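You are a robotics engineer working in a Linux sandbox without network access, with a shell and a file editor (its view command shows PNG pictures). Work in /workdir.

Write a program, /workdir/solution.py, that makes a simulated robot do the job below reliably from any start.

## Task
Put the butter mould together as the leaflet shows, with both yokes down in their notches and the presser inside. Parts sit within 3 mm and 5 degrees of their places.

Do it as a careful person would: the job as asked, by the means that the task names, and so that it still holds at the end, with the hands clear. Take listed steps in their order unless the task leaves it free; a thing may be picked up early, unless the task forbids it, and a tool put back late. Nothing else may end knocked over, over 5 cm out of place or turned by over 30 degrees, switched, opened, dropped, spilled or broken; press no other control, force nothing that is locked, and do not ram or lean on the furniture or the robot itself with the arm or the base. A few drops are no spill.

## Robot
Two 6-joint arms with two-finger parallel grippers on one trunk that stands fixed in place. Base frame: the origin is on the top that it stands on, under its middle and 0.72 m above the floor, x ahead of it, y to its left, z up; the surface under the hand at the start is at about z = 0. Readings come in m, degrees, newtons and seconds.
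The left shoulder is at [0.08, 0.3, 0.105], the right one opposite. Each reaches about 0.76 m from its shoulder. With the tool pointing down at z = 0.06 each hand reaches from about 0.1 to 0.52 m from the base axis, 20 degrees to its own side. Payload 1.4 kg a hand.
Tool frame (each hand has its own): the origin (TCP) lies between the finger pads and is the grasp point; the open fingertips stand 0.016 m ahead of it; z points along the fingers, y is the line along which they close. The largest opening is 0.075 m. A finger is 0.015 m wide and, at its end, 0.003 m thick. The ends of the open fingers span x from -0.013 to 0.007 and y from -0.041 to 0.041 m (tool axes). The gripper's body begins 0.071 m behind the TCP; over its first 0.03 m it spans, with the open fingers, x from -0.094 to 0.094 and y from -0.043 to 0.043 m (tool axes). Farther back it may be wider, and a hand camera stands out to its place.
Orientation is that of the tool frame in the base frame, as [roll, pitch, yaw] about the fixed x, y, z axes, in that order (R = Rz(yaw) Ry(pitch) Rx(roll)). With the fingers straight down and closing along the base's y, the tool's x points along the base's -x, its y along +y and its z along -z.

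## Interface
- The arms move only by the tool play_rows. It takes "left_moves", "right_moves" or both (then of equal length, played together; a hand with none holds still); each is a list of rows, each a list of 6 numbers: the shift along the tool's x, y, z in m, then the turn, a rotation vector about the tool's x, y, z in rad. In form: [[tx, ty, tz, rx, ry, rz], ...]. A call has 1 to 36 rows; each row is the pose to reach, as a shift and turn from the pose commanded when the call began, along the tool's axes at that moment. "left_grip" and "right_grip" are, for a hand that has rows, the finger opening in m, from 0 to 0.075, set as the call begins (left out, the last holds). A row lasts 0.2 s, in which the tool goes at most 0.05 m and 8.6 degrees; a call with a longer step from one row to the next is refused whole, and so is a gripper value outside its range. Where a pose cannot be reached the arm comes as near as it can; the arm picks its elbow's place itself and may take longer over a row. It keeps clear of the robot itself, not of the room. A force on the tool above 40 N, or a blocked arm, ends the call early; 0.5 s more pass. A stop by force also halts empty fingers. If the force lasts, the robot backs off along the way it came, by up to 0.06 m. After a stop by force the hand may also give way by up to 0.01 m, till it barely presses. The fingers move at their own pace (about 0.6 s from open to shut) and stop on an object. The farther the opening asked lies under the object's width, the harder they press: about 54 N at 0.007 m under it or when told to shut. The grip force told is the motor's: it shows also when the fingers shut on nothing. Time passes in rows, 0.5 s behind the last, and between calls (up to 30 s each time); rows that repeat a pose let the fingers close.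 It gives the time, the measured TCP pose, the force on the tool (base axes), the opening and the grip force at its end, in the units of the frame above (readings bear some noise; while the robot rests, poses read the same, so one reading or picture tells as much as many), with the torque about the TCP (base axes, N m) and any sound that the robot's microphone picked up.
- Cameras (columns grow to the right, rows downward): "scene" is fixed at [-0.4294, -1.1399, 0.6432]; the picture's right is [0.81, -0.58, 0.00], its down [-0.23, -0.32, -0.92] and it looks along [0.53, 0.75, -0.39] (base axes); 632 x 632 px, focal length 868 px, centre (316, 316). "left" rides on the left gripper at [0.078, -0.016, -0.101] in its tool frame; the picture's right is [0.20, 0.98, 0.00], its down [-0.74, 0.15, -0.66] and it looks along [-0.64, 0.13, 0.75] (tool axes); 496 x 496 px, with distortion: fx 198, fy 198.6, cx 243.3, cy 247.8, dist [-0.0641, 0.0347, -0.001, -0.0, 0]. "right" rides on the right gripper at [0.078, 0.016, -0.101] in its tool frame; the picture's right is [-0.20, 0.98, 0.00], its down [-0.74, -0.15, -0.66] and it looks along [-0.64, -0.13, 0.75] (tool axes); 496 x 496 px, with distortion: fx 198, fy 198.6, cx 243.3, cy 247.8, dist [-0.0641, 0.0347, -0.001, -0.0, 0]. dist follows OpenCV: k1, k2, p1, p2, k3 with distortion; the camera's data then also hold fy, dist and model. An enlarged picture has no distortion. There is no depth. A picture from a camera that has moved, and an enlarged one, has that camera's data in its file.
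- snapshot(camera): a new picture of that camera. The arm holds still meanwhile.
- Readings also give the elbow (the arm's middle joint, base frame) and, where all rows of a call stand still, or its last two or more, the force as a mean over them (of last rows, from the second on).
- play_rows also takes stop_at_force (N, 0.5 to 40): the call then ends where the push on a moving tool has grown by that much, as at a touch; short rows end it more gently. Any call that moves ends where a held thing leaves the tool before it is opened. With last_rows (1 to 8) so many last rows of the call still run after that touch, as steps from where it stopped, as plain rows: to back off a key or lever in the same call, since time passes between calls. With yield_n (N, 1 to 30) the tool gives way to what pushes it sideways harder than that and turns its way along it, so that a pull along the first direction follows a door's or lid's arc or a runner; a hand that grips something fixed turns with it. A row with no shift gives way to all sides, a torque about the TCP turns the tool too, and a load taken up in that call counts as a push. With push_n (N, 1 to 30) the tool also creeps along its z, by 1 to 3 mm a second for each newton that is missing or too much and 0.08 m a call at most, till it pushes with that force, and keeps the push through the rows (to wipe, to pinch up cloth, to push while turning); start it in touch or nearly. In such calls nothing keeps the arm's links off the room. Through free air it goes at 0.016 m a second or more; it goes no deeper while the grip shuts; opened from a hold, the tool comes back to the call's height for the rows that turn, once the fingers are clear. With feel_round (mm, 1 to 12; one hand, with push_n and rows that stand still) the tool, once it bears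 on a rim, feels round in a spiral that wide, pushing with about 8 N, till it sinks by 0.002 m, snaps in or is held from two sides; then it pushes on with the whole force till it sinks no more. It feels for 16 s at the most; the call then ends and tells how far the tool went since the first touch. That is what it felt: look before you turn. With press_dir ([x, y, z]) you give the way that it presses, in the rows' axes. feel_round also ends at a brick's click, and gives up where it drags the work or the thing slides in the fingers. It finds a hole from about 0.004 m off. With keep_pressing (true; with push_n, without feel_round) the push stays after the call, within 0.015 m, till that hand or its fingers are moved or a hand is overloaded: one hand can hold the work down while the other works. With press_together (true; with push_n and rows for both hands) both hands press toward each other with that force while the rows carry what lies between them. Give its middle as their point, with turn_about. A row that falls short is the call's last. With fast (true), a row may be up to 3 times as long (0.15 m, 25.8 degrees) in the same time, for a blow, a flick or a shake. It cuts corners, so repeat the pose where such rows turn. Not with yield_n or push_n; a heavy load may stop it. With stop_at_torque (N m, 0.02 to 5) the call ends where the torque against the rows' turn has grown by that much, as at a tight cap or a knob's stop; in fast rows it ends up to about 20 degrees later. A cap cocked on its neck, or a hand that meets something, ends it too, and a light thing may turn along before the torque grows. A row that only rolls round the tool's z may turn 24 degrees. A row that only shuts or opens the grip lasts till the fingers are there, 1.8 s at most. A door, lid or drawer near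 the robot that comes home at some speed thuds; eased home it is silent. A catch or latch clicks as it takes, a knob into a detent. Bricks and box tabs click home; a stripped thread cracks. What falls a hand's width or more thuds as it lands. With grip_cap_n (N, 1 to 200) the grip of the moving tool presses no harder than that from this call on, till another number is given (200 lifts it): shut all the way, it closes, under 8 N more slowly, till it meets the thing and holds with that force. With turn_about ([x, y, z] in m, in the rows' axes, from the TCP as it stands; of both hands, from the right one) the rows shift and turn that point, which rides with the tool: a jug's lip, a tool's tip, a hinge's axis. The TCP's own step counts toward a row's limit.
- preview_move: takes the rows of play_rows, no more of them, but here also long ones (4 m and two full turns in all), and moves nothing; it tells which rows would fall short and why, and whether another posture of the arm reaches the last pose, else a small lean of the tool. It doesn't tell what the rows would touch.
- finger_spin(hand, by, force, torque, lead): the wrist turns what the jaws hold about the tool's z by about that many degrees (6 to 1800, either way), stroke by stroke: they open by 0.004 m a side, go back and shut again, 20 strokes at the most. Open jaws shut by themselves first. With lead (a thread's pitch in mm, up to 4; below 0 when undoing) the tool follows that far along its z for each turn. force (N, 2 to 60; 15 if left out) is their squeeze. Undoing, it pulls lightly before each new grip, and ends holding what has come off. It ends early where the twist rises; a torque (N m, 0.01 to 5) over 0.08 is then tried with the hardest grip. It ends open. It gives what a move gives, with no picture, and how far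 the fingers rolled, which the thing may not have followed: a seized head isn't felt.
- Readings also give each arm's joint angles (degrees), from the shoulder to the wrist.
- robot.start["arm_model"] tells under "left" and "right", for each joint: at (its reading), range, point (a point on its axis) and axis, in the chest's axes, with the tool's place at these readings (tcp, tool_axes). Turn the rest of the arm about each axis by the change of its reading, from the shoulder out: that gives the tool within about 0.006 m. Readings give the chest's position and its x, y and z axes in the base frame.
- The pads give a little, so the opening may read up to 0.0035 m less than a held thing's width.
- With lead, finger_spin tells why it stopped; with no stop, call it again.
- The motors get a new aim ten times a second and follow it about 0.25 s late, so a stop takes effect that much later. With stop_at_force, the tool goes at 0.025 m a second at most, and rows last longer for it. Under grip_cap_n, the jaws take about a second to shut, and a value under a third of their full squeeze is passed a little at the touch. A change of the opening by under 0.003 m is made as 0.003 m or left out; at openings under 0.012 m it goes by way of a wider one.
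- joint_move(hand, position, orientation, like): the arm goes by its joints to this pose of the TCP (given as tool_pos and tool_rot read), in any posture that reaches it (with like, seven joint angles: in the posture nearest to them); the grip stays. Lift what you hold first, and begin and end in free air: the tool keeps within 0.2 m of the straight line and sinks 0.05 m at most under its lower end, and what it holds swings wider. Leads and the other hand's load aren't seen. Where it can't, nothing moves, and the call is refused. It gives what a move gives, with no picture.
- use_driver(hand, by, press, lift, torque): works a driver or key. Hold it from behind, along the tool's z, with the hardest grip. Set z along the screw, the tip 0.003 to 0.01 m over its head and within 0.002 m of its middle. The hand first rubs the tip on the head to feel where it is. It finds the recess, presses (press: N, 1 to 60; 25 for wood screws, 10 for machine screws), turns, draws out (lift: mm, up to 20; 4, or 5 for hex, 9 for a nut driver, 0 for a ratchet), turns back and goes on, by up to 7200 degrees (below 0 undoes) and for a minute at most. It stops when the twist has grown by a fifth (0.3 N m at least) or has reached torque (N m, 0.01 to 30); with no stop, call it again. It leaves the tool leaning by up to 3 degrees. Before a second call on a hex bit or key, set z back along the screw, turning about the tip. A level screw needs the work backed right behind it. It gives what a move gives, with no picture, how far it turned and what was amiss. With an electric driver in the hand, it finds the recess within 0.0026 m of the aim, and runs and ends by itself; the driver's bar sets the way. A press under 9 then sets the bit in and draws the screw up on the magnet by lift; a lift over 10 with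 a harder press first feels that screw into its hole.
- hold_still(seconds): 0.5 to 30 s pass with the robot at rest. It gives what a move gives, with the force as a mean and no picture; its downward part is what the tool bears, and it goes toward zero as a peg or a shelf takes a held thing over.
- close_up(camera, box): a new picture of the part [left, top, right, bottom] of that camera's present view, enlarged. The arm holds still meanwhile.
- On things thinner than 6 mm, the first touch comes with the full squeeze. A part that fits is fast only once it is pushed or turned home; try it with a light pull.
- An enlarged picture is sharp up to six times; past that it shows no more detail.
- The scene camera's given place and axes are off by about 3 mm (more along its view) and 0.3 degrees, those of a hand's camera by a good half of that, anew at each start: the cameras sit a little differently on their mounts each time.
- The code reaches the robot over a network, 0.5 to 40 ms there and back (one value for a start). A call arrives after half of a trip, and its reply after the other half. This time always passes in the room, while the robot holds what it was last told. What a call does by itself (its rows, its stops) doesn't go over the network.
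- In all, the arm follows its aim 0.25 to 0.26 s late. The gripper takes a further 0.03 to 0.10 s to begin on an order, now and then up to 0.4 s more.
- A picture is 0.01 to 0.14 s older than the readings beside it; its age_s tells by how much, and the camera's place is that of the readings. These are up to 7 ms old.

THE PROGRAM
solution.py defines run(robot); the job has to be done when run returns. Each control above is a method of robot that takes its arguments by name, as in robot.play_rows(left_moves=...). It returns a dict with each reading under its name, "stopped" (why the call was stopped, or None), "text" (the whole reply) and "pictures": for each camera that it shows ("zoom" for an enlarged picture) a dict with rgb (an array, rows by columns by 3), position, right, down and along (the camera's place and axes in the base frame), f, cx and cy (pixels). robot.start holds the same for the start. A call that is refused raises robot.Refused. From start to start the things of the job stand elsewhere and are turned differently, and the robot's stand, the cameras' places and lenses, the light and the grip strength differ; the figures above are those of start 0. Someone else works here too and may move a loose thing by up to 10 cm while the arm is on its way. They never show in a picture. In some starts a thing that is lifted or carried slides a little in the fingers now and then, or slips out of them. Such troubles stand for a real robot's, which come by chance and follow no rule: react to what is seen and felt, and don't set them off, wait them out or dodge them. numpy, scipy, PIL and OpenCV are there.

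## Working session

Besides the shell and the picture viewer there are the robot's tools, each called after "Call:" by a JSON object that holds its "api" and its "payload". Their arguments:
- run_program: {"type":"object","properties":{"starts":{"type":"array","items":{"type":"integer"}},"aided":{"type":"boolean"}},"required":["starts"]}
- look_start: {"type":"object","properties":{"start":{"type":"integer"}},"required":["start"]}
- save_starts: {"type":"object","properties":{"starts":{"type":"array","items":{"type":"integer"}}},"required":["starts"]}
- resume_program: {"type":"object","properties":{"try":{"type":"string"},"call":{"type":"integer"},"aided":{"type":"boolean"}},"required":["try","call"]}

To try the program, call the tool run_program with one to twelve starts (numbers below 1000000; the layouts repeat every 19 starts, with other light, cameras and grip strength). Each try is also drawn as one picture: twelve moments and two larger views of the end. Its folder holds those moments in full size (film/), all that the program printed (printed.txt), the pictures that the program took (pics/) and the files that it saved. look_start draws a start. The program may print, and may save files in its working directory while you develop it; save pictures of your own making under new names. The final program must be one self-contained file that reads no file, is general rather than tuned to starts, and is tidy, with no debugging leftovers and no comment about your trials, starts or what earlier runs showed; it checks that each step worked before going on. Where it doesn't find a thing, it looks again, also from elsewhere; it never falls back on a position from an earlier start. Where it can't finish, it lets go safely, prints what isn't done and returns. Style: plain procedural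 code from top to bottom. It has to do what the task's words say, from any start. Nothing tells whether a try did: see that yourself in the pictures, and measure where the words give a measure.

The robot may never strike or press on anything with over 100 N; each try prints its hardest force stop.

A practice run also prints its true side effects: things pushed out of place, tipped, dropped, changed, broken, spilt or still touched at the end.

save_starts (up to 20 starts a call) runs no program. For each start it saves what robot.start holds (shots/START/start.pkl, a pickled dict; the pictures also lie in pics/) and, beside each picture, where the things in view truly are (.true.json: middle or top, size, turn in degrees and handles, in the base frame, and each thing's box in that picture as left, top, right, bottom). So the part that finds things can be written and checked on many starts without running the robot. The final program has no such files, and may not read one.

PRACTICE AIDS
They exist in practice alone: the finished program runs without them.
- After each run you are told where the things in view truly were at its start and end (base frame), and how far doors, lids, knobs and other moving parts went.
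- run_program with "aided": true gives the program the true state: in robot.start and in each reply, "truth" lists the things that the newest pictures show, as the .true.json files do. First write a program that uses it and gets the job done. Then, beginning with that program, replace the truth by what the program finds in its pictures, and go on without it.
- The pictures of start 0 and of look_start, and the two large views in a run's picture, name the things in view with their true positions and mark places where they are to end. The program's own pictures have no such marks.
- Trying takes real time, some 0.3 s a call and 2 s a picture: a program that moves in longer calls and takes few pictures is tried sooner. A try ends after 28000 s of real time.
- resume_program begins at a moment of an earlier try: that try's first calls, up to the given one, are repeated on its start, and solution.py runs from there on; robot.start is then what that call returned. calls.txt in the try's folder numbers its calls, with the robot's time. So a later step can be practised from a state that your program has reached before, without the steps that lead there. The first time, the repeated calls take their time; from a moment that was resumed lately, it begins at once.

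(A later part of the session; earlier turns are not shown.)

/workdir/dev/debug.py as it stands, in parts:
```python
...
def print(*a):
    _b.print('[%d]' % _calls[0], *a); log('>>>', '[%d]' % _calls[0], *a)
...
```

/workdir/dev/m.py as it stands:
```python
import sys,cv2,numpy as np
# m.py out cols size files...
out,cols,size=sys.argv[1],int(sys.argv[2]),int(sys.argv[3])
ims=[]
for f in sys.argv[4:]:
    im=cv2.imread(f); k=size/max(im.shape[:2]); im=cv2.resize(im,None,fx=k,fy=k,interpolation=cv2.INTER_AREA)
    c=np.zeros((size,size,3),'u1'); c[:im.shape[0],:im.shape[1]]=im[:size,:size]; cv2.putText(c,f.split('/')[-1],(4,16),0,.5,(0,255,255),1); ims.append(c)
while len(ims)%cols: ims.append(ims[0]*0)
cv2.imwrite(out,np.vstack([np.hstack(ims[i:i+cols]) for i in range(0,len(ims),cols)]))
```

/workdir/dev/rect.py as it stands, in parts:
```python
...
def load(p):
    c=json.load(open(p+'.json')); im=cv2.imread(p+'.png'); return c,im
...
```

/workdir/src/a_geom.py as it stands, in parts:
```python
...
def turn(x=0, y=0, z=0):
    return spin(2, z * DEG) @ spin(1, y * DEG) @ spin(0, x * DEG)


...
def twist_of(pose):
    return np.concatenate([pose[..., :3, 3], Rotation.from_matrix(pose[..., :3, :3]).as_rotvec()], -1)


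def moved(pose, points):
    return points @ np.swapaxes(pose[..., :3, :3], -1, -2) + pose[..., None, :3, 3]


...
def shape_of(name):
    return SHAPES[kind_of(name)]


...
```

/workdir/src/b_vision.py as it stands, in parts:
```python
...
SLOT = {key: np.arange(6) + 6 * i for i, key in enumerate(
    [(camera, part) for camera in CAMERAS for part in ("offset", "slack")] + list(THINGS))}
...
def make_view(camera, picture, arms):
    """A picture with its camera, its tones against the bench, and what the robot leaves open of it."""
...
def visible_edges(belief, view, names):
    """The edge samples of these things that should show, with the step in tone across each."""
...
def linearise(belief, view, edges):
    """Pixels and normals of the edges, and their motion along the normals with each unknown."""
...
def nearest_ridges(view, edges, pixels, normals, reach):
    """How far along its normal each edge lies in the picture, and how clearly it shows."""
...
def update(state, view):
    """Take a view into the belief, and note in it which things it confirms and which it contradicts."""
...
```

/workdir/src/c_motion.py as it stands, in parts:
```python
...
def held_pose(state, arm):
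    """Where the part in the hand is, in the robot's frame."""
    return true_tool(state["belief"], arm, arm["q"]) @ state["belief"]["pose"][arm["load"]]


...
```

View /workdir/start0/pics/000_scene.png

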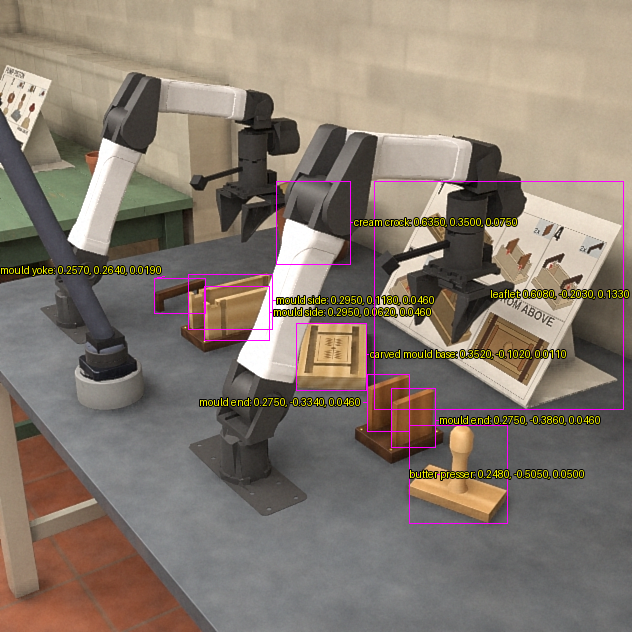

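```bash
cd /workdir && cat runs/015_start2/log.txt | cut -c1-200 | head -150; ls runs/011_start4
```

```text
 fit end 1 call 0 right (1, 1) hold [ 0.2 -1.  54.8]
  look 1 c2 right base:319/0.73 end1:56/0.79  
  look 2 c3 scene base:288/0.88 end1:69/0.93  
  look 3 c5 right base:326/0.74 end1:53/0.75   ERR end1[ 3  0 -1]
      hover [-3.4  4.6 88.7] [-0.2 -0.3 45.2] F 
      led [ 0.5  0.1 54.7] [-0.3 -0.1 -0.2] F [1.9, 2.3, 1.0]
  look 4 c7 right base:219/0.89 end1:39/0.77   ERR side2-tilt6
  look 5 c8 scene base:228/0.87   ERR side2-tilt6
      splay 5.2
      led [ 0.3 -0.1 51.7] [-0.  -0.   0.1] F [-1.4, -1.7, -1.5]
  look 6 c10 right base:246/0.81 end1:37/0.68   ERR side2-tilt2
  look 7 c11 scene base:263/0.81   ERR end1[ 1 -2 -1] side2-tilt2
      splay 2.4
      led [-0.   0.5 51.1] [ 0.1 -0.1 -0.2] F [-2.3, -2.9, -1.0]
  look 8 c13 right base:247/0.84 end1:40/0.75   ERR end1[ 1 -2 -1] side2-tilt4
  look 9 c14 scene base:263/0.87   ERR end1[ 1 -2 -1] side2-tilt4
      splay 3.6
      led [-0.1  0.1 52. ] [-0.1  0.1 -0.1] F [-1.8, -1.9, -0.8]
  look 10 c16 right base:246/0.89 end1:38/0.68   ERR end1[ 1 -2 -1] side2-tilt3
  look 11 c17 scene base:264/0.84   ERR side2-tilt3
      splay 2.7
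      end [-0.3  0.3 52. ] [-0.1  0.1 -0.1] F 
  base moved [0.3 0.5] -0.1 q [ 19. -19. 120.  70.  16.  65.]
>>> [17] setback end 1 has not found both housings [0. 0. 0.]
 fit end 1 call 19 right (1, 1) hold [-2.2 -1.4 55.6]
  look 12 c21 right base:222/0.90 end1:54/0.81   ERR end1[ 3 -2 -1]
  look 13 c22 scene base:300/0.88 end1:68/0.94  
  look 14 c24 right base:218/0.86 end1:54/0.89  
      hover [-4.1  5.3 87.6] [-0.4  0.1 44.9] F 
      led [-0.9 -0.6 55. ] [ 0.1  0.1 -0.3] F [2.8, 1.5, 1.7]
  look 15 c26 right base:252/0.88 end1:40/0.70   ERR end1[ 1 -2 -2] side2-tilt3
  look 16 c27 scene base:254/0.85   ERR end1[ 2 -2 -2] side2-tilt3
      splay 2.5
      led [ 0.4 -0.3 51.3] [-0.1 -0.1  0.1] F [-3.2, -1.1, -2.2]
  look 17 c29 right base:249/0.82 end1:35/0.69   ERR end1[ 2 -2 -1] side2-tilt2
  look 18 c30 scene base:256/0.82   ERR end1[ 2 -3 -2] side2-tilt2
      splay 2.0
      led [-1.  -0.8 51.3] [-0.1  0.1 -0.1] F [-2.0, -2.5, -2.6]
  look 19 c32 right base:250/0.84 end1:36/0.67   ERR end1[ 1 -3 -1] side2-tilt3
  look 20 c33 scene base:251/0.82   ERR end1[ 1 -3 -2] side2-tilt3
      splay 2.3
      led [ 0.4 -1.  51.3] [-0.1  0.  -0.2] F [-1.8, -1.6, -1.5]
  look 21 c35 right base:250/0.94 end1:39/0.72   ERR end1[ 2 -3 -1] side2-tilt2
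  look 22 c36 scene base:251/0.86   ERR end1[ 2 -3 -1] side2-tilt2
      splay 1.6
      end [ 0.6 -0.7 51.3] [-0.1  0.  -0.2] F 
  base moved [ 0.2 -0.2] -0.0 q [29.  7. 97. 69. 17. 75.]
>>> [36] setback end 1 has not found both housings [0. 0. 0.]
 fit end 1 call 38 right (-1, 1) hold [-1.2 -1.5 55. ]
  look 23 c41 right base:111/0.95 end1:54/0.65  
  look 24 c42 scene base:293/0.89 end1:49/0.98  
      hover [-4.8  6.1 88.9] [ 0.1  0.2 45.1] F [-0.6, 0.1, 0.0]
      led [ 0.7 -1.9 55. ] [ 0.  -0.1 -0.2] F [1.8, 0.4, 1.1]
  look 25 c48 right base:168/0.83 siderack:98/0.56 end1:42/0.48   ERR side1-tilt6
  look 26 c49 scene base:266/0.89 end1:28/0.68   ERR side1-tilt6
      splay 5.4
      led [-0.9 -1.1 53.1] [-0.   0.1  0.5] F [0.8, 1.3, 0.8]
  look 27 c51 right base:183/0.86 siderack:98/0.53 end1:41/0.44   ERR side1-tilt5
  look 28 c52 scene base:264/0.88 end1:27/0.59   ERR side1-tilt5
      splay 4.9
      led [-0.7  0.1 54. ] [0.2 0.1 0.4] F [-1.1, 0.5, -0.9]
  look 29 c54 right base:228/0.93 end1:38/0.55  
  look 30 c55 scene base:265/0.82 end1:30/0.50  
      splay 0.4
      led [-0.6  0.9 33.3] [0.5 0.1 0.2] F [-0.1, 0.4, 1.1]
      led [-0.1  1.  12.5] [ 0.4 -0.   0.2] F [-1.0, 0.1, 0.6]
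      led [0.2 1.5 1.8] [0.4 0.1 0.1] F [0.8, -0.5, 2.0]
      led [ 0.9  1.3 -0.6] [ 0.2 -0.7  0.2] F [-3.9, -0.6, 6.0]
  look 31 c61 right base:148/0.92 siderack:83/0.49  
  look 32 c62 scene base:258/0.84  
      end [-0.7  0.2  0.5] [ 0.2 -0.1  0.2] F 
  base moved [-0.2 -0.3] -0.0 q [  27.   12.  104.   68.  -14. -107.]
>>> [62] ok [0. 0. 0.]
 fit end 1 call 64 right (1, 1) hold [ 0.6 -1.3 54.4]
  look 33 c67 right base:309/0.79 end1:56/0.77  
  look 34 c68 scene base:284/0.89 end1:70/0.94  
  look 35 c70 right base:313/0.75 end1:54/0.81  
      hover [-3.7  6.6 87.6] [ 0.1  0.  45.2] F [-0.5, 0.7, -0.1]
      led [ 0.1 -0.2 55.3] [-0.5  0.  -0. ] F [0.9, 1.4, 0.3]
  look 36 c73 right base:238/0.98 end1:36/0.69   ERR side2-tilt2
  look 37 c74 scene base:261/0.88   ERR side2-tilt2
      splay 1.7
      led [ 1.  -0.6 50.9] [-0.  -0.2 -0.2] F [-2.5, -1.7, -1.5]
  look 38 c76 right base:230/0.89 end1:37/0.65  
  look 39 c77 scene base:259/0.75  
      splay 0.4
      led [ 0.5  1.2 29.5] [ 0.1 -0.3 -0.3] F [-1.0, -0.5, 1.2]
      led [0.2 1.3 8.4] [-0.1 -0.1 -0.3] F [-0.9, 0.2, 3.4]
      led [ 0.4  1.5 -0. ] [ 0.2 -0.3 -0.4] F [-0.3, 0.2, 1.6]
      led [ 0.9  2.  -1. ] [ 0.1  0.1 -0.5] F [2.5, 1.4, 7.5]
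  look 40 c83 right base:148/0.86  
  look 41 c84 scene base:223/0.87  
      end [-0.1  0.5 -0.6] [-0.1  0.3 -0.3] F 
  base moved [-0.   0.1] 0.1 q [ 20. -18. 132.  57.  17.  66.]
>>> [84] ok [0.3 1.2 0.3]
 fit end 1 call 86 right (1, 1) hold [-0.2 -1.4 54.4]
  look 42 c88 right base:206/0.82 end1:54/0.87  
  look 43 c89 scene base:300/0.85 end1:67/0.91   ERR end1[ 2 -3 -1]
      hover [-5.1  6.6 86.2] [ 0.  -0.6 45.4] F [2.2, -0.4, 0.7]
      led [-1.6 -0.1 53.6] [0.  0.3 0. ] F [1.8, 1.2, 1.1]
  look 44 c92 right base:252/0.88 end1:39/0.69   ERR end1[ 1 -2 -1] side2-tilt3
  look 45 c93 scene base:256/0.84   ERR end1[ 1 -2 -1] side2-tilt3
      splay 2.2
      led [-0.1 -1.  51.1] [-0.4  0.1 -0.2] F [-1.7, -0.9, -1.4]
  look 46 c95 right base:251/0.82 end1:36/0.64   ERR end1[ 2 -3 -1] side2-tilt2
  look 47 c96 scene base:251/0.81   ERR end1[ 2 -3 -1] side2-tilt2
      splay 1.8
      led [-0.4 -0.8 51.1] [-0.4  0.1 -0.3] F [-0.3, -1.2, 0.2]
  look 48 c98 right base:255/0.80 end1:39/0.69   ERR end1[ 2 -2 -1] side2-tilt2
  look 49 c99 scene base:252/0.81   ERR end1[ 2 -3 -1] side2-tilt2
      splay 2.1
      led [ 0.1 -0.9 50.7] [-0.4  0.1 -0.4] F [0.4, -0.9, 0.5]
  look 50 c101 right base:255/0.95 end1:38/0.66   ERR end1[ 2 -3 -1] side2-tilt3
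  look 51 c102 scene base:251/0.86   ERR end1[ 2 -3 -2] side2-tilt3
      splay 2.2
      end [ 0.2 -0.7 50.7] [-0.4  0.2 -0.4] F 
  base moved [ 0.2 -0.1] 0.0 q [30.  7. 97. 69. 18. 76.]
>>> [102] setback end 1 has not found both housings [-1.3  1.4  0.4]
 fit end 1 call 104 right (-1, 1) hold [-1.5 -1.5 55. ]
  look 52 c107 right base:163/0.99 side2:161/0.39 end1:54/0.50 LOST ['side 2'] 
  look 53 c108 scene base:287/0.87 end1:49/0.96  
      hover [-3.7  6.  90.1] [-0.   0.3 44.5] F [-0.9, -0.2, -0.4]
      led [ 0.5 -1.5 55.5] [-0.2  0.1 -0.2] F [3.4, 0.9, 2.1]
  look 54 c111 right base:200/0.95 end1:38/0.53   ERR side1-tilt2
  look 55 c112 scene base:265/0.89 end1:27/0.63   ERR side1-tilt2
      splay 2.2
      led [-0.2 -1.1 52.3] [0.  0.1 0.4] F [-2.0, -0.2, -1.3]
  look 56 c114 right base:218/0.98 siderack:98/0.58 end1:37/0.73   ERR
  look 57 c115 scene base:226/0.84 end1:27/0.67  
      splay 0.6
      led [ 1.9  1.5 31.2] [ 0.5 -0.4  0.1] F [0.1, -0.6, 1.2]
      led [ 2.4  1.4 10.2] [ 0.3 -0.3  0.1] F [0.0, 0.1, 2.5]
      led [2.3 1.8 2. ] [ 0.3 -0.3  0.1] F [0.4, -0.3, 1.3]
      led [ 1.9  1.2 -0.7] [-0.1 -0.6  0.2] F [-3.3, -1.2, 4.7]
  look 58 c121 right base:148/0.94 siderack:83/0.52  
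  look 59 c122 scene base:220/0.84  
      end [ 0.1 -0.2  0.4] [-0.3 -0.4  0.2] F 
  base moved [-0.2 -0.3] -0.0 q [  27.   12.  103.   69.  -15. -107.]
>>> [122] ok [-0.5  0.9  0.4]
 fit end 1 call 124 right (1, 1) hold [ 0.2 -1.4 54.1]
  look 60 c127 right base:291/0.77 end1:54/0.89  
  look 61 c128 scene base:249/0.88 end1:70/0.93  
  look 62 c130 right base:316/0.78 end1:54/0.87  
      hover [-3.7  6.  87.7] [-0.1 -0.  45.5] F 
      led [ 1.   0.4 55.1] [-0.3 -0.1  0.2] F [1.5, 1.8, 2.0]
  look 63 c132 right base:241/0.95 end1:36/0.61   ERR side2-tilt2
  look 64 c133 scene base:262/0.87   ERR side2-tilt2
      splay 2.1
      led [ 1.2 -0.3 50.3] [ 0.3 -0.3  0.1] F [-1.4, -1.7, -1.3]
  look 65 c135 right base:229/0.89 end1:36/0.67  
calls.txt
film
film.png
fit034.pkl
fit064.pkl
fit094.pkl
fit127.pkl
fit162.pkl
fit218.pkl
fit251.pkl
pics
printed.txt
solution.py
st023.pkl
st053.pkl
st085.pkl
st117.pkl
st149.pkl
st185.pkl
st208.pkl
st239.pkl
u001.pkl
u002.pkl
u003.pkl
u004.pkl
u005.pkl
u006.pkl
u007.pkl
u008.pkl
u009.pkl
u010.pkl
u011.pkl
u012.pkl
u013.pkl
u014.pkl
u015.pkl
u016.pkl
u017.pkl
u018.pkl
u019.pkl
u020.pkl
u021.pkl
u022.pkl
u023.pkl
u024.pkl
u025.pkl
u026.pkl
u027.pkl
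u028.pkl
u029.pkl
u030.pkl
u031.pkl
u032.pkl
u033.pkl
u034.pkl
u035.pkl
u036.pkl
u037.pkl
u038.pkl
u039.pkl
u040.pkl
u041.pkl
u042.pkl
u043.pkl
u044.pkl
u045.pkl
u046.pkl
u047.pkl
u048.pkl
u049.pkl
u050.pkl
u051.pkl
u052.pkl
u053.pkl
u054.pkl
u055.pkl
u056.pkl
u057.pkl
u058.pkl
u059.pkl
u060.pkl
u061.pkl
u062.pkl
u063.pkl
u064.pkl
u065.pkl
u066.pkl
u067.pkl
u068.pkl
u069.pkl
u070.pkl
u071.pkl
u072.pkl
u073.pkl
u074.pkl
u075.pkl
u076.pkl
u077.pkl
u078.pkl
u079.pkl
u080.pkl
v001.jpg
v002.jpg
v003.jpg
v004.jpg
v005.jpg
v006.jpg
v007.jpg
v008.jpg
v009.jpg
v010.jpg
v011.jpg
v012.jpg
v013.jpg
v014.jpg
v015.jpg
v016.jpg
v017.jpg
v018.jpg
v019.jpg
v020.jpg
v021.jpg
v022.jpg
v023.jpg
v024.jpg
v025.jpg
v026.jpg
v027.jpg
v028.jpg
v029.jpg
v030.jpg
v031.jpg
v032.jpg
v033.jpg
v034.jpg
v035.jpg
v036.jpg
v037.jpg
v038.jpg
v039.jpg
v040.jpg
v041.jpg
v042.jpg
v043.jpg
v044.jpg
v045.jpg
v046.jpg
v047.jpg
v048.jpg
v049.jpg
v050.jpg
v051.jpg
v052.jpg
v053.jpg
v054.jpg
v055.jpg
v056.jpg
v057.jpg
v058.jpg
v059.jpg
v060.jpg
v061.jpg
v062.jpg
v063.jpg
v064.jpg
v065.jpg
v066.jpg
v067.jpg
v068.jpg
v069.jpg
v070.jpg
v071.jpg
v072.jpg
v073.jpg
v074.jpg
v075.jpg
v076.jpg
v077.jpg
v078.jpg
v079.jpg
v080.jpg
```

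```bash
cd /workdir && python3 dev/m.py dev/a.png 3 620 runs/015_start2/v003.jpg runs/015_start2/v004.jpg runs/015_start2/v005.jpg runs/015_start2/v008.jpg runs/015_start2/v009.jpg runs/015_start2/v038.jpg
```

```text
(no output)
```

View /workdir/dev/a.png

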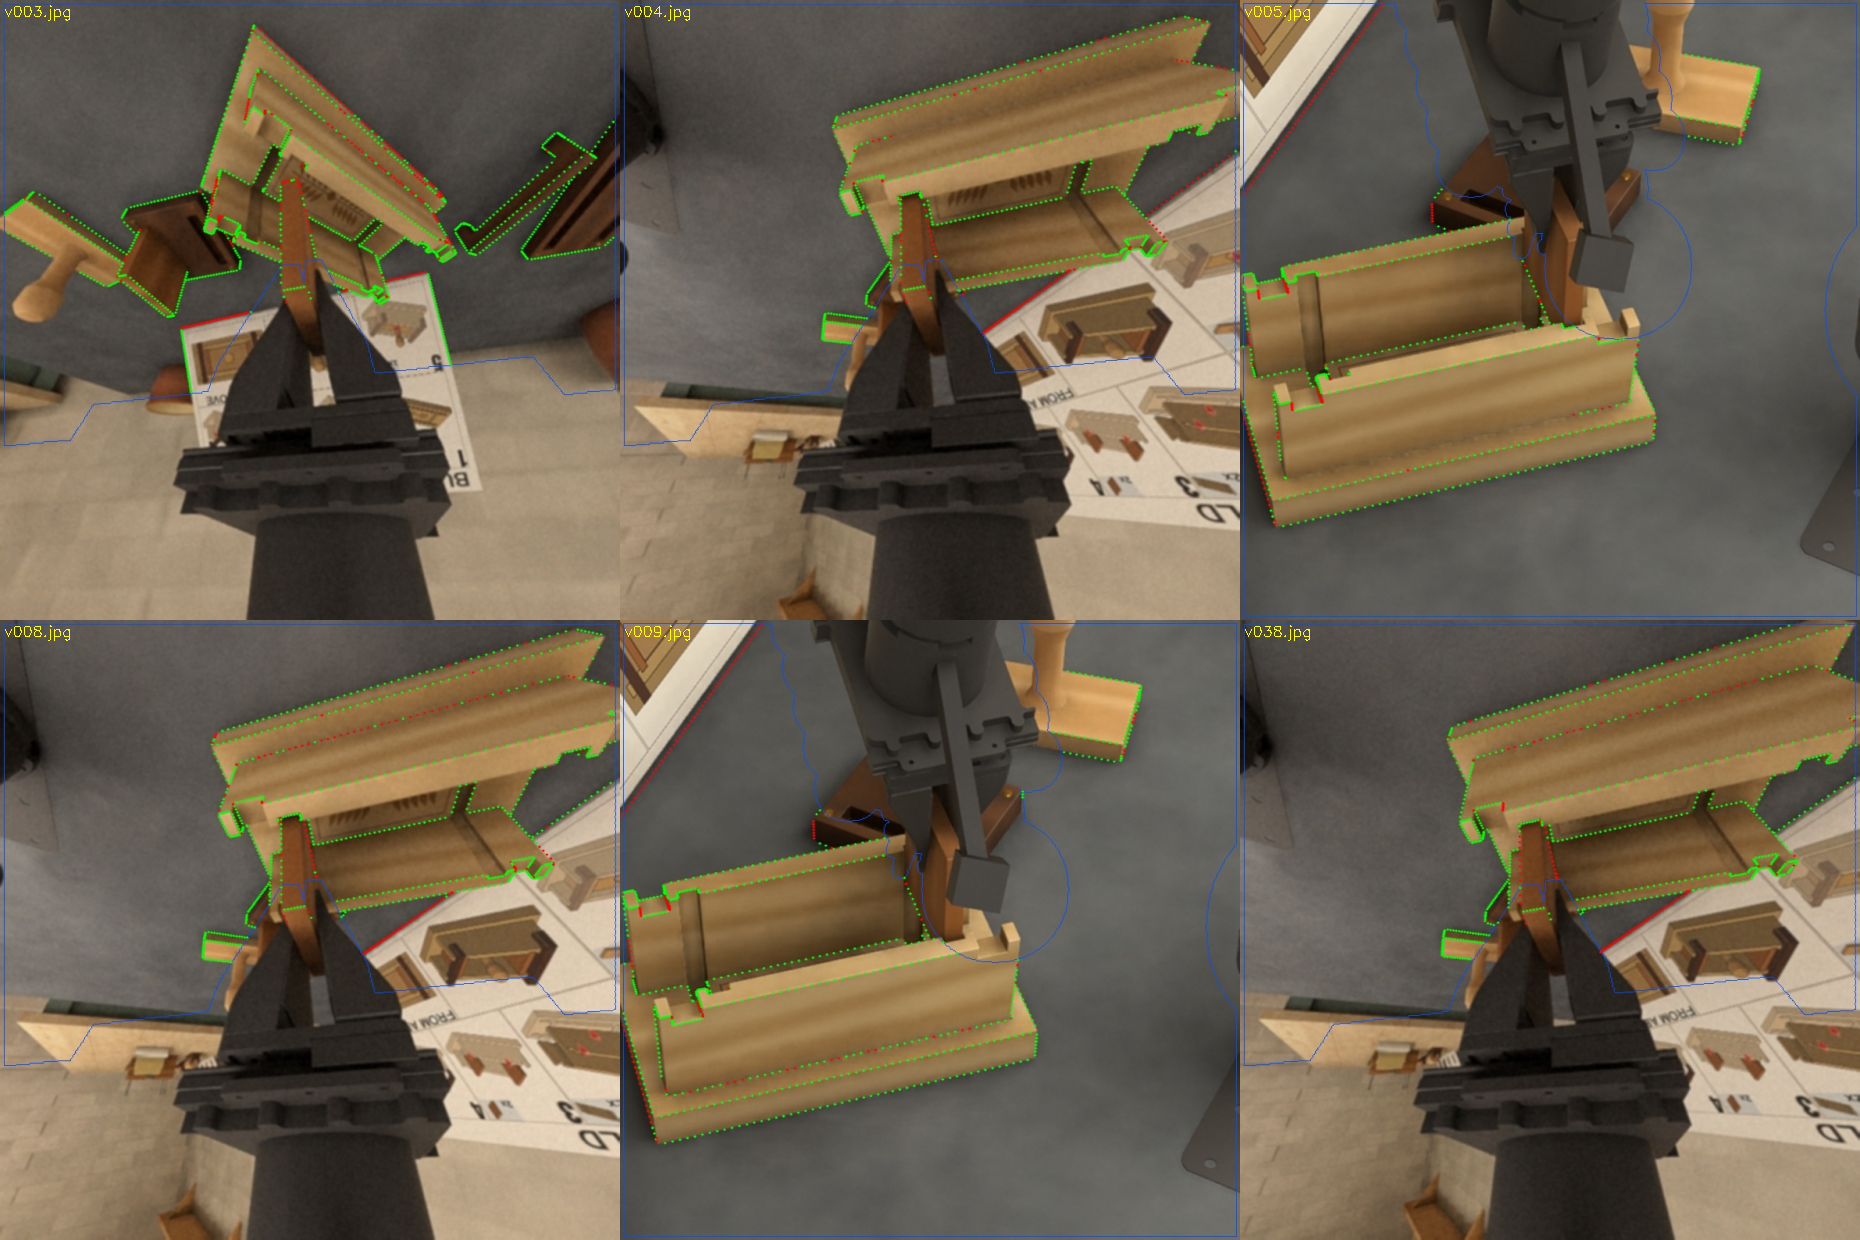

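```bash
cd /workdir && cat dev/lib.py dev/overlay.py; ls runs/015_start2/pics | head; python3 - <<'E'
import pickle
s=pickle.load(open('/workdir/runs/015_start2/u003.pkl','rb'))
for t in s[3]: print(t)
E
```

```text
import glob,pickle,json,sys,os,time
src=''.join(open(f).read() for f in sorted(glob.glob('/workdir/src/*.py')))
exec(compile(src,'src','exec'))
np.set_printoptions(precision=2,suppress=True,linewidth=200)
def overlay(belief,view,rgb,scale=2,names=None):
    im=cv2.resize(np.ascontiguousarray(rgb[:,:,::-1]),None,fx=scale,fy=scale,interpolation=cv2.INTER_CUBIC)
    m=cv2.resize(view['open'].astype('u1'),None,fx=scale,fy=scale); cv2.drawContours(im,cv2.findContours(m,cv2.RETR_LIST,cv2.CHAIN_APPROX_NONE)[0],-1,(255,80,0),1)
    e=visible_edges(belief,view,names or list(in_camera(belief,view)[0]))
    if len(e['name']):
        px,nr,_=linearise(belief,view,e); off,cl=nearest_ridges(view,e,px,nr,2)
        for u,o,c in zip(px,off,cl): cv2.circle(im,tuple(np.round(((u+.5)*scale-.5)*4).astype(int)),4,(0,255,0) if abs(o)<1 and c>.5 else (0,0,255),-1,cv2.LINE_AA,2)
    return im
def truth_poses(truth):
    B={}; n={}
    for t in truth:
        c=t['centre']; nm=t['name']; a=t['yaw']
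        for key,k,z,da in(('base','base',0,0),('side','side',8,0),(' end','end',8,90),('yoke','yoke',0,90),('press','presser',0,0),('leaf','leaflet',0,0)):
            if key in nm: B.setdefault(k,[]).append(at(c[0]*1e3,c[1]*1e3,z)@turn(z=a+da))
    return B
from PIL import Image
def load_look(run,n,offset=0):
    st,cam,call,truth=pickle.load(open('/workdir/runs/%s/u%03d.pkl'%(run,n),'rb'))
    fs=sorted(glob.glob('/workdir/runs/%s/pics/*_zoom.png'%run))
    f=sorted(fs,key=lambda x:int(os.path.basename(x).split('_')[0]))[n-1]
    pic=json.load(open(f[:-4]+'.json')); pic['rgb']=np.array(Image.open(f).convert('RGB'))
    st.setdefault('lost',set())
    return st,cam,pic,truth
def overlay(belief,view,rgb,scale=2,names=None):
    im=cv2.resize(np.ascontiguousarray(rgb[:,:,::-1]),None,fx=scale,fy=scale,interpolation=cv2.INTER_CUBIC)
    m=cv2.resize(view['open'].astype('u1'),None,fx=scale,fy=scale); cv2.drawContours(im,cv2.findContours(m,cv2.RETR_LIST,cv2.CHAIN_APPROX_NONE)[0],-1,(255,80,0),1)
    e=visible_edges(belief,view,names or list(in_camera(belief,view)[0]))
    if len(e['name']):
        px,nr,_=linearise(belief,view,e); off,cl=nearest_ridges(view,e,px,nr,2)
        for u,o,c in zip(px,off,cl): cv2.circle(im,tuple(np.round(((u+.5)*scale-.5)*4).astype(int)),4,(0,255,0) if abs(o)<1 and c>.5 else (0,0,255),-1,cv2.LINE_AA,2)
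    return im
135_zoom.json
135_zoom.png
137_zoom.json
137_zoom.png
138_zoom.json
138_zoom.png
140_zoom.json
140_zoom.png
143_zoom.json
143_zoom.png
{'name': 'carved mould base', 'centre': [0.299, -0.198, 0.011], 'size': [0.204, 0.108, 0.022], 'yaw': -135.0, 'tilt': 0, 'foot_top_z': [0.0, 0.022]}
{'name': 'mould side', 'centre': [0.324, -0.223, 0.05], 'size': [0.184, 0.012, 0.075], 'yaw': -135.0, 'tilt': 0, 'foot_top_z': [0.012, 0.087]}
{'name': 'mould end', 'centre': [0.266, -0.223, 0.139], 'size': [0.01, 0.067, 0.075], 'yaw': -90.0, 'tilt': 1, 'foot_top_z': [0.101, 0.177]}
{'name': 'mould yoke', 'centre': [0.168, 0.181, 0.019], 'size': [0.014, 0.109, 0.038], 'yaw': 124.0, 'tilt': 0, 'foot_top_z': [0.0, 0.038]}
{'name': 'mould side', 'centre': [0.273, -0.173, 0.05], 'size': [0.184, 0.012, 0.075], 'yaw': 45.0, 'tilt': 0, 'foot_top_z': [0.012, 0.087]}
{'name': 'mould end', 'centre': [0.325, -0.386, 0.046], 'size': [0.01, 0.067, 0.075], 'yaw': -90.0, 'tilt': 0, 'foot_top_z': [0.008, 0.083]}
{'name': 'mould yoke', 'centre': [0.349, -0.02, 0.019], 'size': [0.014, 0.109, 0.038], 'yaw': -122.0, 'tilt': 0, 'foot_top_z': [0.0, 0.038]}
{'name': 'butter presser', 'centre': [0.303, -0.484, 0.05], 'size': [0.108, 0.058, 0.1], 'yaw': -167.0, 'tilt': 0, 'foot_top_z': [0.0, 0.1]}
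{'name': 'leaflet', 'centre': [0.58, -0.271, 0.133], 'size': [0.42, 0.193, 0.265], 'yaw': -84.0, 'tilt': 0, 'foot_top_z': [0.0, 0.265]}
```

```bash
cd /workdir && cat > dev/t_own.py <<'E'
import sys; sys.path.insert(0,'dev')
exec(open('dev/lib.py').read())
run=sys.argv[1]; off=int(sys.argv[2]); ims=[]
fs=sorted(glob.glob('/workdir/runs/%s/pics/*_zoom.png'%run),key=lambda x:int(os.path.basename(x).split('_')[0]))
for n in map(int,sys.argv[3:]):
    st,cam,call,truth=pickle.load(open('/workdir/runs/%s/u%03d.pkl'%(run,n),'rb')); st.setdefault('lost',set())
    f=fs[n-1+off]; pic=json.load(open(f[:-4]+'.json')); pic['rgb']=np.array(Image.open(f).convert('RGB'))
    view=make_view(cam,pic,st['arms']); b=st['belief']; name=st['arms'][cam]['load']
    print(n,cam,name,'hold',twist_of(inv(b['pose'][name])@turn(y=180))*[1e3,1e3,1e3,57,57,57],'sd',np.sqrt(np.diag(b['cov'])[SLOT[name]])*[1e3,1e3,1e3,57,57,57])
    e=visible_edges(b,view,[name]); px,nr,_=linearise(b,view,e); o,cl=nearest_ridges(view,e,px,nr,4); sh=shape_of(name)
    for ed in np.unique(sh['edge'][e['index']]):
        r=sh['edge'][e['index']]==ed; P=moved(b['pose'][name],sh['points'][e['index'][r]])*1e3
        print('   edge',P.mean(0).round(),'n',r.sum(),'own',e['own'][r].sum(),'nrm',nr[r][0],'step',e['step'][r].mean(0),'off',o[r].round(1))
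    update(st,view); b2=st['belief']
    print('  after',twist_of(inv(b2['pose'][name])@turn(y=180))*[1e3,1e3,1e3,57,57,57])
    K=7; c=px.mean(0); x0,y0=int(c[0]-35),int(c[1]-62)
    im=cv2.resize(np.ascontiguousarray(pic['rgb'][y0:y0+124,x0:x0+70,::-1]),None,fx=K,fy=K,interpolation=cv2.INTER_CUBIC); im=(255*(im/255.)**.7).astype('u1')
    for u in px: cv2.circle(im,tuple(((u-[x0,y0]+.5)*K-.5).round().astype(int)),2,(0,255,0),-1)
    px2=linearise(b2,view,e)[0]
    for u in px2: cv2.circle(im,tuple(((u-[x0,y0]+.5)*K-.5).round().astype(int)),1,(255,0,0),-1)
    ims.append(im)
cv2.imwrite('dev/a.png',np.hstack(ims))
E
python3 dev/t_own.py 015_start2 1 1 3 4
```

```text
1 right end 1 hold [  0.16  -1.03  54.8    0.51 -15.78   0.44] sd [0.78 0.35 1.15 0.53 0.84 0.62]
   edge [ 19.  -4. -26.] n 3 own 3 nrm [ 0.91 -0.41] step [0.04 0.94] off [ 0.1 -1.5 -1.1]
   edge [15.  6. 53.] n 16 own 8 nrm [ 0.98 -0.21] step [ 0.49 -0.35] off [ 1.5 -4.2  0.1  0.2  0.3 -1.7  2.5 -2.6 -3.8  1.5  1.2  1.5  1.   0.9  0.9  1. ]
   edge [ 19.   6. -26.] n 3 own 3 nrm [ 0.96 -0.28] step [-0.43  0.  ] off [-0.5 -0.5 -0.2]
   edge [47.  1. 44.] n 7 own 7 nrm [-0.22 -0.98] step [ 0.79 -0.38] off [ 2.9 -1.6 -1.4 -1.  -0.6 -0.8 -1.4]
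   edge [ 27.   1. -29.] n 7 own 7 nrm [-0.17 -0.99] step [-0.42  0.  ] off [-0.9 -0.9 -0.8 -0.8 -0.7 -0.8 -0.7]
   edge [37. -4.  7.] n 18 own 18 nrm [ 1.   -0.01] step [-0.48  0.45] off [ 1.6  1.3  1.2  0.9  2.  -1.8  2.9  1.2  1.2  0.5  1.2  1.4  3.2  0.7  1.   0.3  1.4  1. ]
   edge [45.  6. 36.] n 3 own 3 nrm [ 1.   -0.09] step [ 0.79 -0.38] off [-1.   1.6 -4. ]
  after [  0.09  -1.15  54.67   0.41 -15.94   0.2 ]
3 right end 1 hold [ -2.12  -1.1   55.42   0.25 -15.09   0.02] sd [0.48 0.26 0.6  0.28 0.3  0.38]
   edge [ 19.  -4. -26.] n 2 own 2 nrm [ 0.91 -0.41] step [0.04 0.94] off [-0.6 -1.8]
   edge [14.  6. 54.] n 15 own 7 nrm [ 0.98 -0.22] step [ 0.5  -0.36] off [ 3.4 -4.5 -0.1 -0.4 -1.4 -1.6 -2.2 -4.3  2.9  0.8  1.   0.9  0.5  0.3  0.4]
   edge [ 19.   6. -26.] n 2 own 2 nrm [ 0.96 -0.29] step [-0.43  0.  ] off [-0.3 -0.1]
   edge [45.  1. 45.] n 7 own 7 nrm [-0.22 -0.97] step [ 0.8  -0.38] off [2.1 2.5 2.9 3.2 2.9 2.5 1.3]
   edge [ 25.   1. -27.] n 7 own 7 nrm [-0.17 -0.99] step [-0.43  0.  ] off [0.3 0.3 0.4 0.3 0.4 0.4 0.4]
   edge [35. -4.  9.] n 18 own 18 nrm [ 1. -0.] step [-0.48  0.45] off [ 0.   0.2  0.5  0.5  1.8 -2.1  0.4  0.  -0.  -0.2 -0.1 -0.4 -2.1  0.2  0.2 -0.4  0.  -0. ]
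   edge [43.  6. 40.] n 2 own 2 nrm [ 1.   -0.08] step [ 0.8  -0.38] off [1.1 3.9]
  after [ -2.03  -1.14  55.24   0.23 -15.14  -0.03]
4 right end 1 hold [ -2.03  -1.14  55.24   0.23 -15.14  -0.03] sd [0.99 0.24 0.76 0.28 0.78 0.37]
   edge [ 19.  -4. -26.] n 2 own 2 nrm [ 0.91 -0.42] step [0.04 0.94] off [-1.8  1.6]
   edge [ 7.  6. 55.] n 11 own 3 nrm [ 0.98 -0.22] step [ 0.3  -0.35] off [-1.4  3.3  2.9  3.   2.   1.9  2.2  1.7  2.2  2.7  2.5]
   edge [ 19.   6. -26.] n 2 own 2 nrm [ 0.96 -0.29] step [-0.43  0.  ] off [-0.9 -0.5]
   edge [ 25.   1. -27.] n 7 own 7 nrm [-0.17 -0.99] step [-0.43  0.  ] off [0.4 0.4 0.6 0.6 0.6 0.5 0.5]
   edge [32. -4. -1.] n 13 own 13 nrm [ 1. -0.] step [-0.51  0.44] off [ 0.4  0.4  0.4  0.3  0.3  1.2  1.1  0.9  0.7  0.6  0.7  0.2 -1.3]
  after [ -1.99  -1.15  55.31   0.22 -15.06  -0.03]
```

View /workdir/dev/a.png

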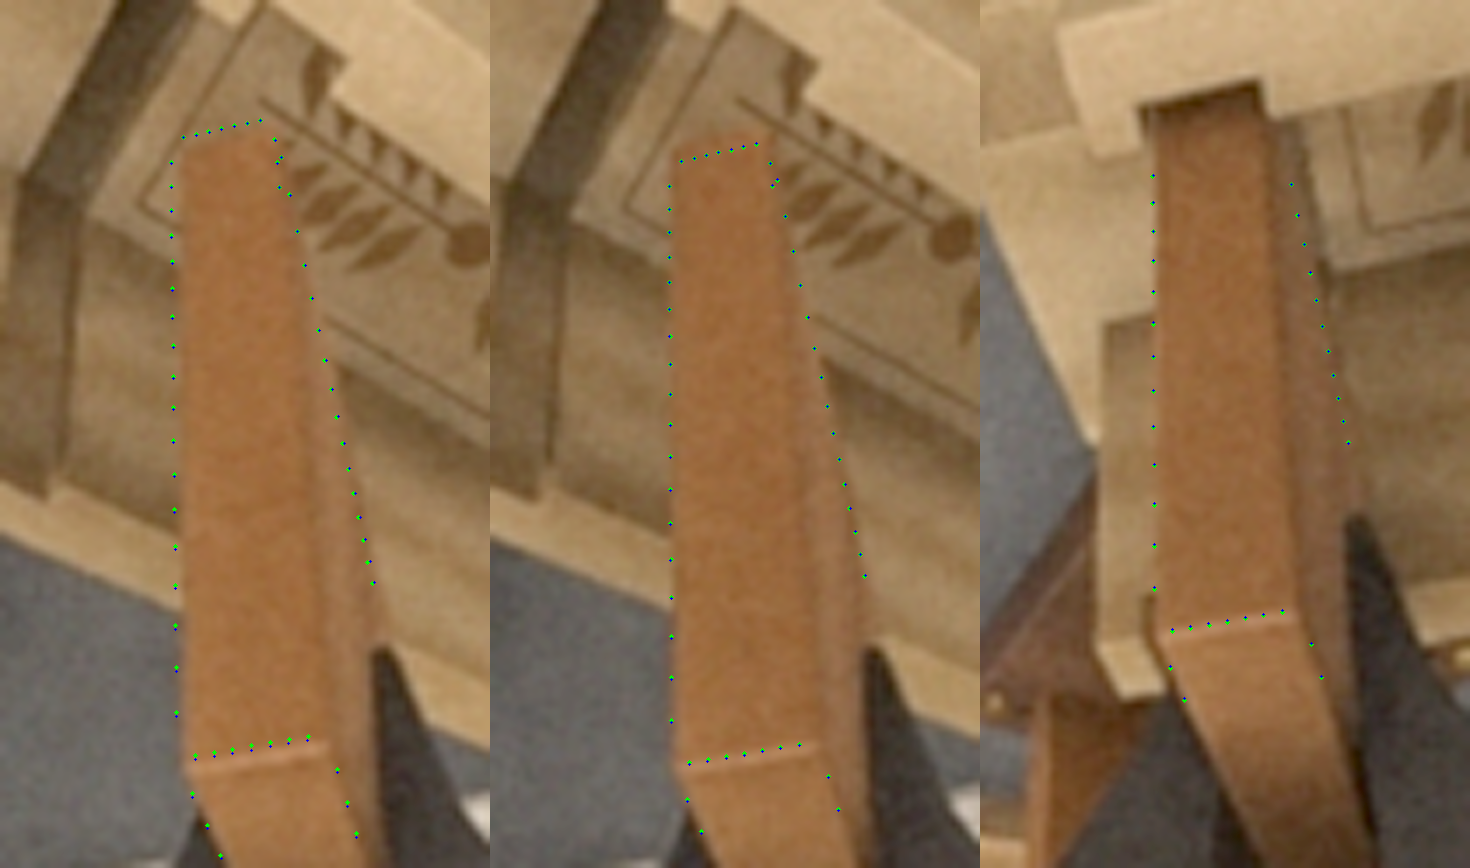

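```bash
cd /workdir && cat > dev/t_err.py <<'E'
import sys; sys.path.insert(0,'dev')
exec(open('dev/lib.py').read())
run=sys.argv[1]; off=int(sys.argv[2])
fs=sorted(glob.glob('/workdir/runs/%s/pics/*_zoom.png'%run),key=lambda x:int(os.path.basename(x).split('_')[0]))
def err(st,truth):
    b=st['belief']; arm=[a for a in st['arms'].values() if a['load']][0]; n=arm['load']
    P=held_pose(st,arm); c=moved(P,shape_of(n)['bounds'].mean(1)[None])[0]; B=b['pose']['base']; cb=moved(B,np.array([[0,0,.011]]))[0]
    tb=[t for t in truth if 'base' in t['name']]
    t=min(truth,key=lambda t:norm(c-t['centre']))
    if not tb: return None
    e=(c-cb)-(np.array(t['centre'])-tb[0]['centre']); return e@P[:3,:3]*1e3, (cb-tb[0]['centre'])*1e3
for n in range(int(sys.argv[3]),int(sys.argv[4])+1):
    st,cam,call,truth=pickle.load(open('/workdir/runs/%s/u%03d.pkl'%(run,n),'rb')); st.setdefault('lost',set())
    f=fs[n-1+off]; pic=json.load(open(f[:-4]+'.json')); pic['rgb']=np.array(Image.open(f).convert('RGB'))
    view=make_view(cam,pic,st['arms']); e0=err(st,truth); update(st,view); e1=err(st,truth)
    arm=[a for a in st['arms'].values() if a['load']][0]
    print(n,cam,'z %.0f'%(held_pose(st,arm)[2,3]*1e3),'before',e0[0].round(1),'after',e1[0].round(1),'base',e1[1].round(1),'hold',(twist_of(inv(st['belief']['pose'][arm['load']])@turn(y=180))*[1e3,1e3,1e3,57,57,57]).round(1))
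E
python3 dev/t_err.py 015_start2 1 1 45
```

```text
1 right z 100 before [ 0.6 -1.  -0.5] after [-1.4 -1.2  0. ] base [-5.4 -1.2  0.1] hold [  0.1  -1.1  54.7   0.4 -15.9   0.2]
2 scene z 99 before [-2.4 -1.2 -0. ] after [ 0.2 -1.3 -0.7] base [-5.6 -0.8  0. ] hold [ -2.1  -1.1  55.4   0.3 -15.1   0. ]
3 right z 101 before [ 2.1 -0.6 -0.5] after [ 2.8 -0.2 -0.9] base [-5.6 -0.9  0.1] hold [ -2.   -1.1  55.2   0.2 -15.1  -0. ]
4 right z 66 before [ 3.9 -0.3 -1.1] after [ 2.1 -0.5 -1.2] base [-5.3 -1.5  0.1] hold [ -2.   -1.2  55.3   0.2 -15.1  -0. ]
5 scene z 66 before [ 2.1 -0.5 -1.2] after [ 2.  -0.1 -1.3] base [-5.6 -0.9  0.1] hold [ -2.   -1.2  55.5   0.2 -15.2  -0.1]
6 right z 64 before [ 0.7  0.5 -1.7] after [ 1.8 -0.2 -1.5] base [-6.5  0.2  0.1] hold [ -2.   -1.3  55.6   0.2 -15.3  -0.2]
7 scene z 64 before [ 2.5 -0.9 -1.5] after [ 2.3 -0.8 -1.5] base [-5.6 -0.7  0.1] hold [ -2.2  -1.3  55.6   0.2 -15.1  -0.2]
8 right z 63 before [ 1.9 -0.9 -1.3] after [ 2.4 -0.8 -1.4] base [-6.1 -0.5  0.1] hold [ -2.3  -1.3  55.6   0.2 -15.1  -0.2]
9 scene z 63 before [ 2.4 -0.8 -1.4] after [ 2.1 -0.9 -1.3] base [-5.6 -0.8  0.2] hold [ -2.2  -1.3  55.6   0.2 -15.2  -0.2]
10 right z 64 before [ 1.8 -0.6 -1.3] after [ 2.1 -0.7 -1.4] base [-5.9 -0.5  0.2] hold [ -2.2  -1.4  55.7   0.2 -15.2  -0.2]
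11 scene z 64 before [ 2.1 -0.7 -1.4] after [ 1.9 -0.8 -1.3] base [-5.6 -0.7  0.2] hold [ -2.2  -1.4  55.6   0.2 -15.2  -0.3]
12 right z 94 before [ 4.5 -2.  -2.7] after [ 3.1 -1.7 -1.6] base [-5.4 -0.7  0.2] hold [ -2.1  -1.4  55.6   0.2 -15.1  -0.3]
13 scene z 95 before [ 2.1 -1.7 -1.6] after [ 1.2 -1.9 -1.1] base [-5.5 -0.6  0.3] hold [ -1.1  -1.4  55.    0.2 -15.4  -0.2]
14 right z 100 before [ 1.2 -0.6 -0.3] after [ 1.7 -1.  -0.9] base [-5.5 -0.6  0.3] hold [ -1.   -1.4  55.    0.2 -15.4  -0.2]
15 right z 67 before [ 2.9 -0.1 -1.9] after [ 2.5 -0.4 -1.9] base [-4.9 -0.7  0.3] hold [ -1.   -1.4  55.    0.2 -15.4  -0.2]
16 scene z 67 before [ 2.5 -0.4 -1.9] after [ 2.8 -0.3 -1.8] base [-5.5 -0.7  0.3] hold [ -1.1  -1.4  55.    0.2 -15.4  -0.2]
17 right z 64 before [ 3.4 -0.1 -1.4] after [ 2.8 -0.6 -0.9] base [-4.9 -0.9  0.3] hold [ -1.1  -1.5  55.    0.2 -15.4  -0.2]
18 scene z 64 before [ 2.8 -0.6 -1.9] after [ 3.1 -0.5 -1.9] base [-5.4 -0.6  0.3] hold [ -1.1  -1.5  55.    0.2 -15.4  -0.2]
19 right z 64 before [ 2.9 -1.2 -1.3] after [ 3.  -1.5 -1.2] base [-5.1 -0.6  0.3] hold [ -1.1  -1.5  55.    0.2 -15.4  -0.2]
20 scene z 64 before [ 3.  -1.5 -2.2] after [ 3.2 -1.4 -2.2] base [-5.3 -0.6  0.3] hold [ -1.1  -1.5  55.    0.2 -15.4  -0.2]
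21 right z 64 before [ 3.5 -0.6 -1.3] after [ 3.5 -0.2 -1.3] base [-5.4 -1.   0.3] hold [ -1.2  -1.5  55.    0.2 -15.3  -0.2]
22 scene z 63 before [ 3.5 -0.2 -1.3] after [ 3.6 -0.3 -1.4] base [-5.4 -0.7  0.3] hold [ -1.2  -1.5  55.    0.2 -15.3  -0.2]
23 right z 102 before [-1.   0.4 -2. ] after [ 1.6 -0.3 -0.9] base [-5.5 -1.1  0.3] hold [ -1.2  -1.5  55.    0.2 -15.3  -0.2]
24 scene z 104 before [ 1.6 -0.3 -0.9] after [-0.6 -0.5  1.1] base [-5.4 -0.8  0.3] hold [  0.6  -1.5  53.    0.2 -15.5  -0.4]
25 right z 67 before [0.1 3.1 0.7] after [-0.7  0.3  1. ] base [-5.7 -1.4  0.3] hold [  0.6  -1.5  53.    0.2 -15.5  -0.4]
26 scene z 66 before [-0.7  0.3  1. ] after [-1.  -0.4 -0.3] base [-5.4 -1.   0.3] hold [  0.7  -1.3  54.    0.2 -16.4  -0.2]
27 right z 66 before [-1.8  0.6 -0.5] after [-0.9 -0.6  0. ] base [-5.  -2.   0.3] hold [  0.5  -1.3  54.    0.1 -16.4  -0.2]
28 scene z 66 before [-0.2  0.1  0. ] after [-0.7  0.1 -0.1] base [-5.4 -1.1  0.2] hold [  0.7  -1.3  54.    0.1 -16.5  -0.2]
29 right z 66 before [-0.9  0.2 -0.6] after [-0.6 -0.3 -0.4] base [-5.3 -1.6  0.2] hold [  0.7  -1.3  54.2   0.1 -16.4  -0.2]
30 scene z 66 before [-0.6 -0.3 -0.4] after [-1.1 -0.1 -0.4] base [-5.4 -1.1  0.2] hold [  0.9  -1.2  54.2   0.2 -16.5  -0.2]
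31 right z 13 before [-0.1 -0.4 -1. ] after [-1.1 -0.1 -0.1] base [-5.2 -1.4  0.1] hold [  0.9  -1.2  54.2   0.2 -16.5  -0.1]
32 scene z 12 before [-1.1 -0.1 -0.1] after [-1.1  0.  -0.2] base [-5.4 -1.   0.1] hold [  0.6  -1.3  54.4   0.2 -16.8  -0.2]
33 right z 100 before [ 0.5 -1.2  0.4] after [-1.  -0.2  0.4] base [-5.4 -1.2  0.2] hold [  0.6  -1.3  54.3   0.2 -17.   -0.2]
34 scene z 100 before [-1.  -0.2  0.4] after [-0.3 -0.3  0.4] base [-5.2 -1.   0.2] hold [ -0.1  -1.3  54.3   0.2 -16.3  -0.2]
35 right z 100 before [-0.1 -0.6 -0.2] after [ 0.2 -0.   0. ] base [-5.3 -1.2  0.2] hold [ -0.1  -1.3  54.2   0.2 -16.3  -0.2]
36 right z 67 before [ 1.4 -0.2 -0.3] after [-0.3 -0.5 -0.3] base [-5.3 -1.4  0.2] hold [ -0.1  -1.3  54.2   0.2 -16.3  -0.2]
37 scene z 67 before [-0.3 -0.5 -0.3] after [-0.3 -0.2 -0.5] base [-5.3 -1.2  0.2] hold [ -0.2  -1.3  54.4   0.1 -16.5  -0.2]
38 right z 63 before [-0.6  0.2 -0.5] after [ 0.4 -0.6 -0.4] base [-6.  -0.1  0.2] hold [ -0.2  -1.4  54.5   0.1 -16.6  -0.2]
39 scene z 63 before [ 0.4 -0.6 -0.4] after [ 0.1 -0.6 -0.4] base [-5.4 -1.1  0.3] hold [ -0.2  -1.4  54.4   0.1 -16.6  -0.2]
40 right z 12 before [-0.9 -1.2 -1.1] after [-0.5 -0.5 -0.9] base [-5.3 -0.8  0.3] hold [ -0.2  -1.4  54.4   0.1 -16.6  -0.2]
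41 scene z 12 before [-0.5 -0.5 -0.9] after [-0.5 -0.6 -0.8] base [-5.5 -1.   0.3] hold [ -0.2  -1.4  54.4   0.1 -16.6  -0.2]
42 right z 98 before [ 1.7 -0.6 -1.6] after [ 0.4 -1.4 -0.6] base [-5.3 -1.   0.3] hold [ -0.3  -1.4  54.3   0.1 -16.5  -0.2]
43 scene z 98 before [ 0.4 -2.4 -0.7] after [ 1.6 -2.5 -1.4] base [-5.4 -0.9  0.3] hold [ -1.4  -1.4  54.9   0.1 -16.2  -0.2]
44 right z 65 before [ 2.6  0.4 -1.4] after [ 2.5 -0.7 -1.8] base [-4.8 -1.3  0.4] hold [ -1.4  -1.4  54.9   0.1 -16.3  -0.2]
45 scene z 65 before [ 2.5 -0.7 -1.8] after [ 2.8 -0.6 -1.8] base [-5.2 -1.   0.4] hold [ -1.4  -1.4  54.9   0.1 -16.3  -0.2]
```

```bash
cd /workdir && cat > dev/t_res.py <<'E'
import sys; sys.path.insert(0,'dev')
exec(open('dev/lib.py').read())
run=sys.argv[1]; off=int(sys.argv[2]); ims=[]
fs=sorted(glob.glob('/workdir/runs/%s/pics/*_zoom.png'%run),key=lambda x:int(os.path.basename(x).split('_')[0]))
for n in map(int,sys.argv[3:]):
    st,cam,call,truth=pickle.load(open('/workdir/runs/%s/u%03d.pkl'%(run,n),'rb')); st.setdefault('lost',set())
    f=fs[n-1+off]; pic=json.load(open(f[:-4]+'.json')); pic['rgb']=np.array(Image.open(f).convert('RGB'))
    view=make_view(cam,pic,st['arms']); update(st,view); b=st['belief']
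    e=visible_edges(b,view,list(b['pose'])); px,nr,_=linearise(b,view,e); o,cl=nearest_ridges(view,e,px,nr,3)
    K=4; x0,y0,w,h=140,10,250,260
    im=cv2.resize(np.ascontiguousarray(pic['rgb'][y0:y0+h,x0:x0+w,::-1]),None,fx=K,fy=K,interpolation=cv2.INTER_CUBIC); im=(255*(im/255.)**.7).astype('u1')
    for u,d,v,c in zip(px,o,nr,cl):
        p=((u-[x0,y0]+.5)*K-.5); cv2.circle(im,tuple(p.round().astype(int)),1,(0,255,0) if c>.5 else (255,0,0),-1)
        if c>.5: cv2.line(im,tuple(p.round().astype(int)),tuple((p+v*d*K*3).round().astype(int)),(0,0,255),1)
    ims.append(im)
    for s in ('side 1','side 2'): print(n,s,(twist_of(b['pose'][s])*[1e3,1e3,1e3,57,57,57]).round(1), b['pose'][s][1,2]*57)
cv2.imwrite('dev/a.png',np.hstack(ims))
E
python3 dev/t_res.py 015_start2 1 3 35
```

```text
3 side 1 [  -0.1  -35.9   11.7    0.2    0.1 -178.9] -0.04480069276737174
3 side 2 [-0.2 35.7 12.  -0.1 -0.1  0.2] 0.055196937415153684
35 side 1 [  0.2 -36.   11.9  -0.1   0.  179. ] 0.0076205238073691695
35 side 2 [ 0.4 36.2 12.1  0.  -0.1  0.1] -0.03595038114838325
```

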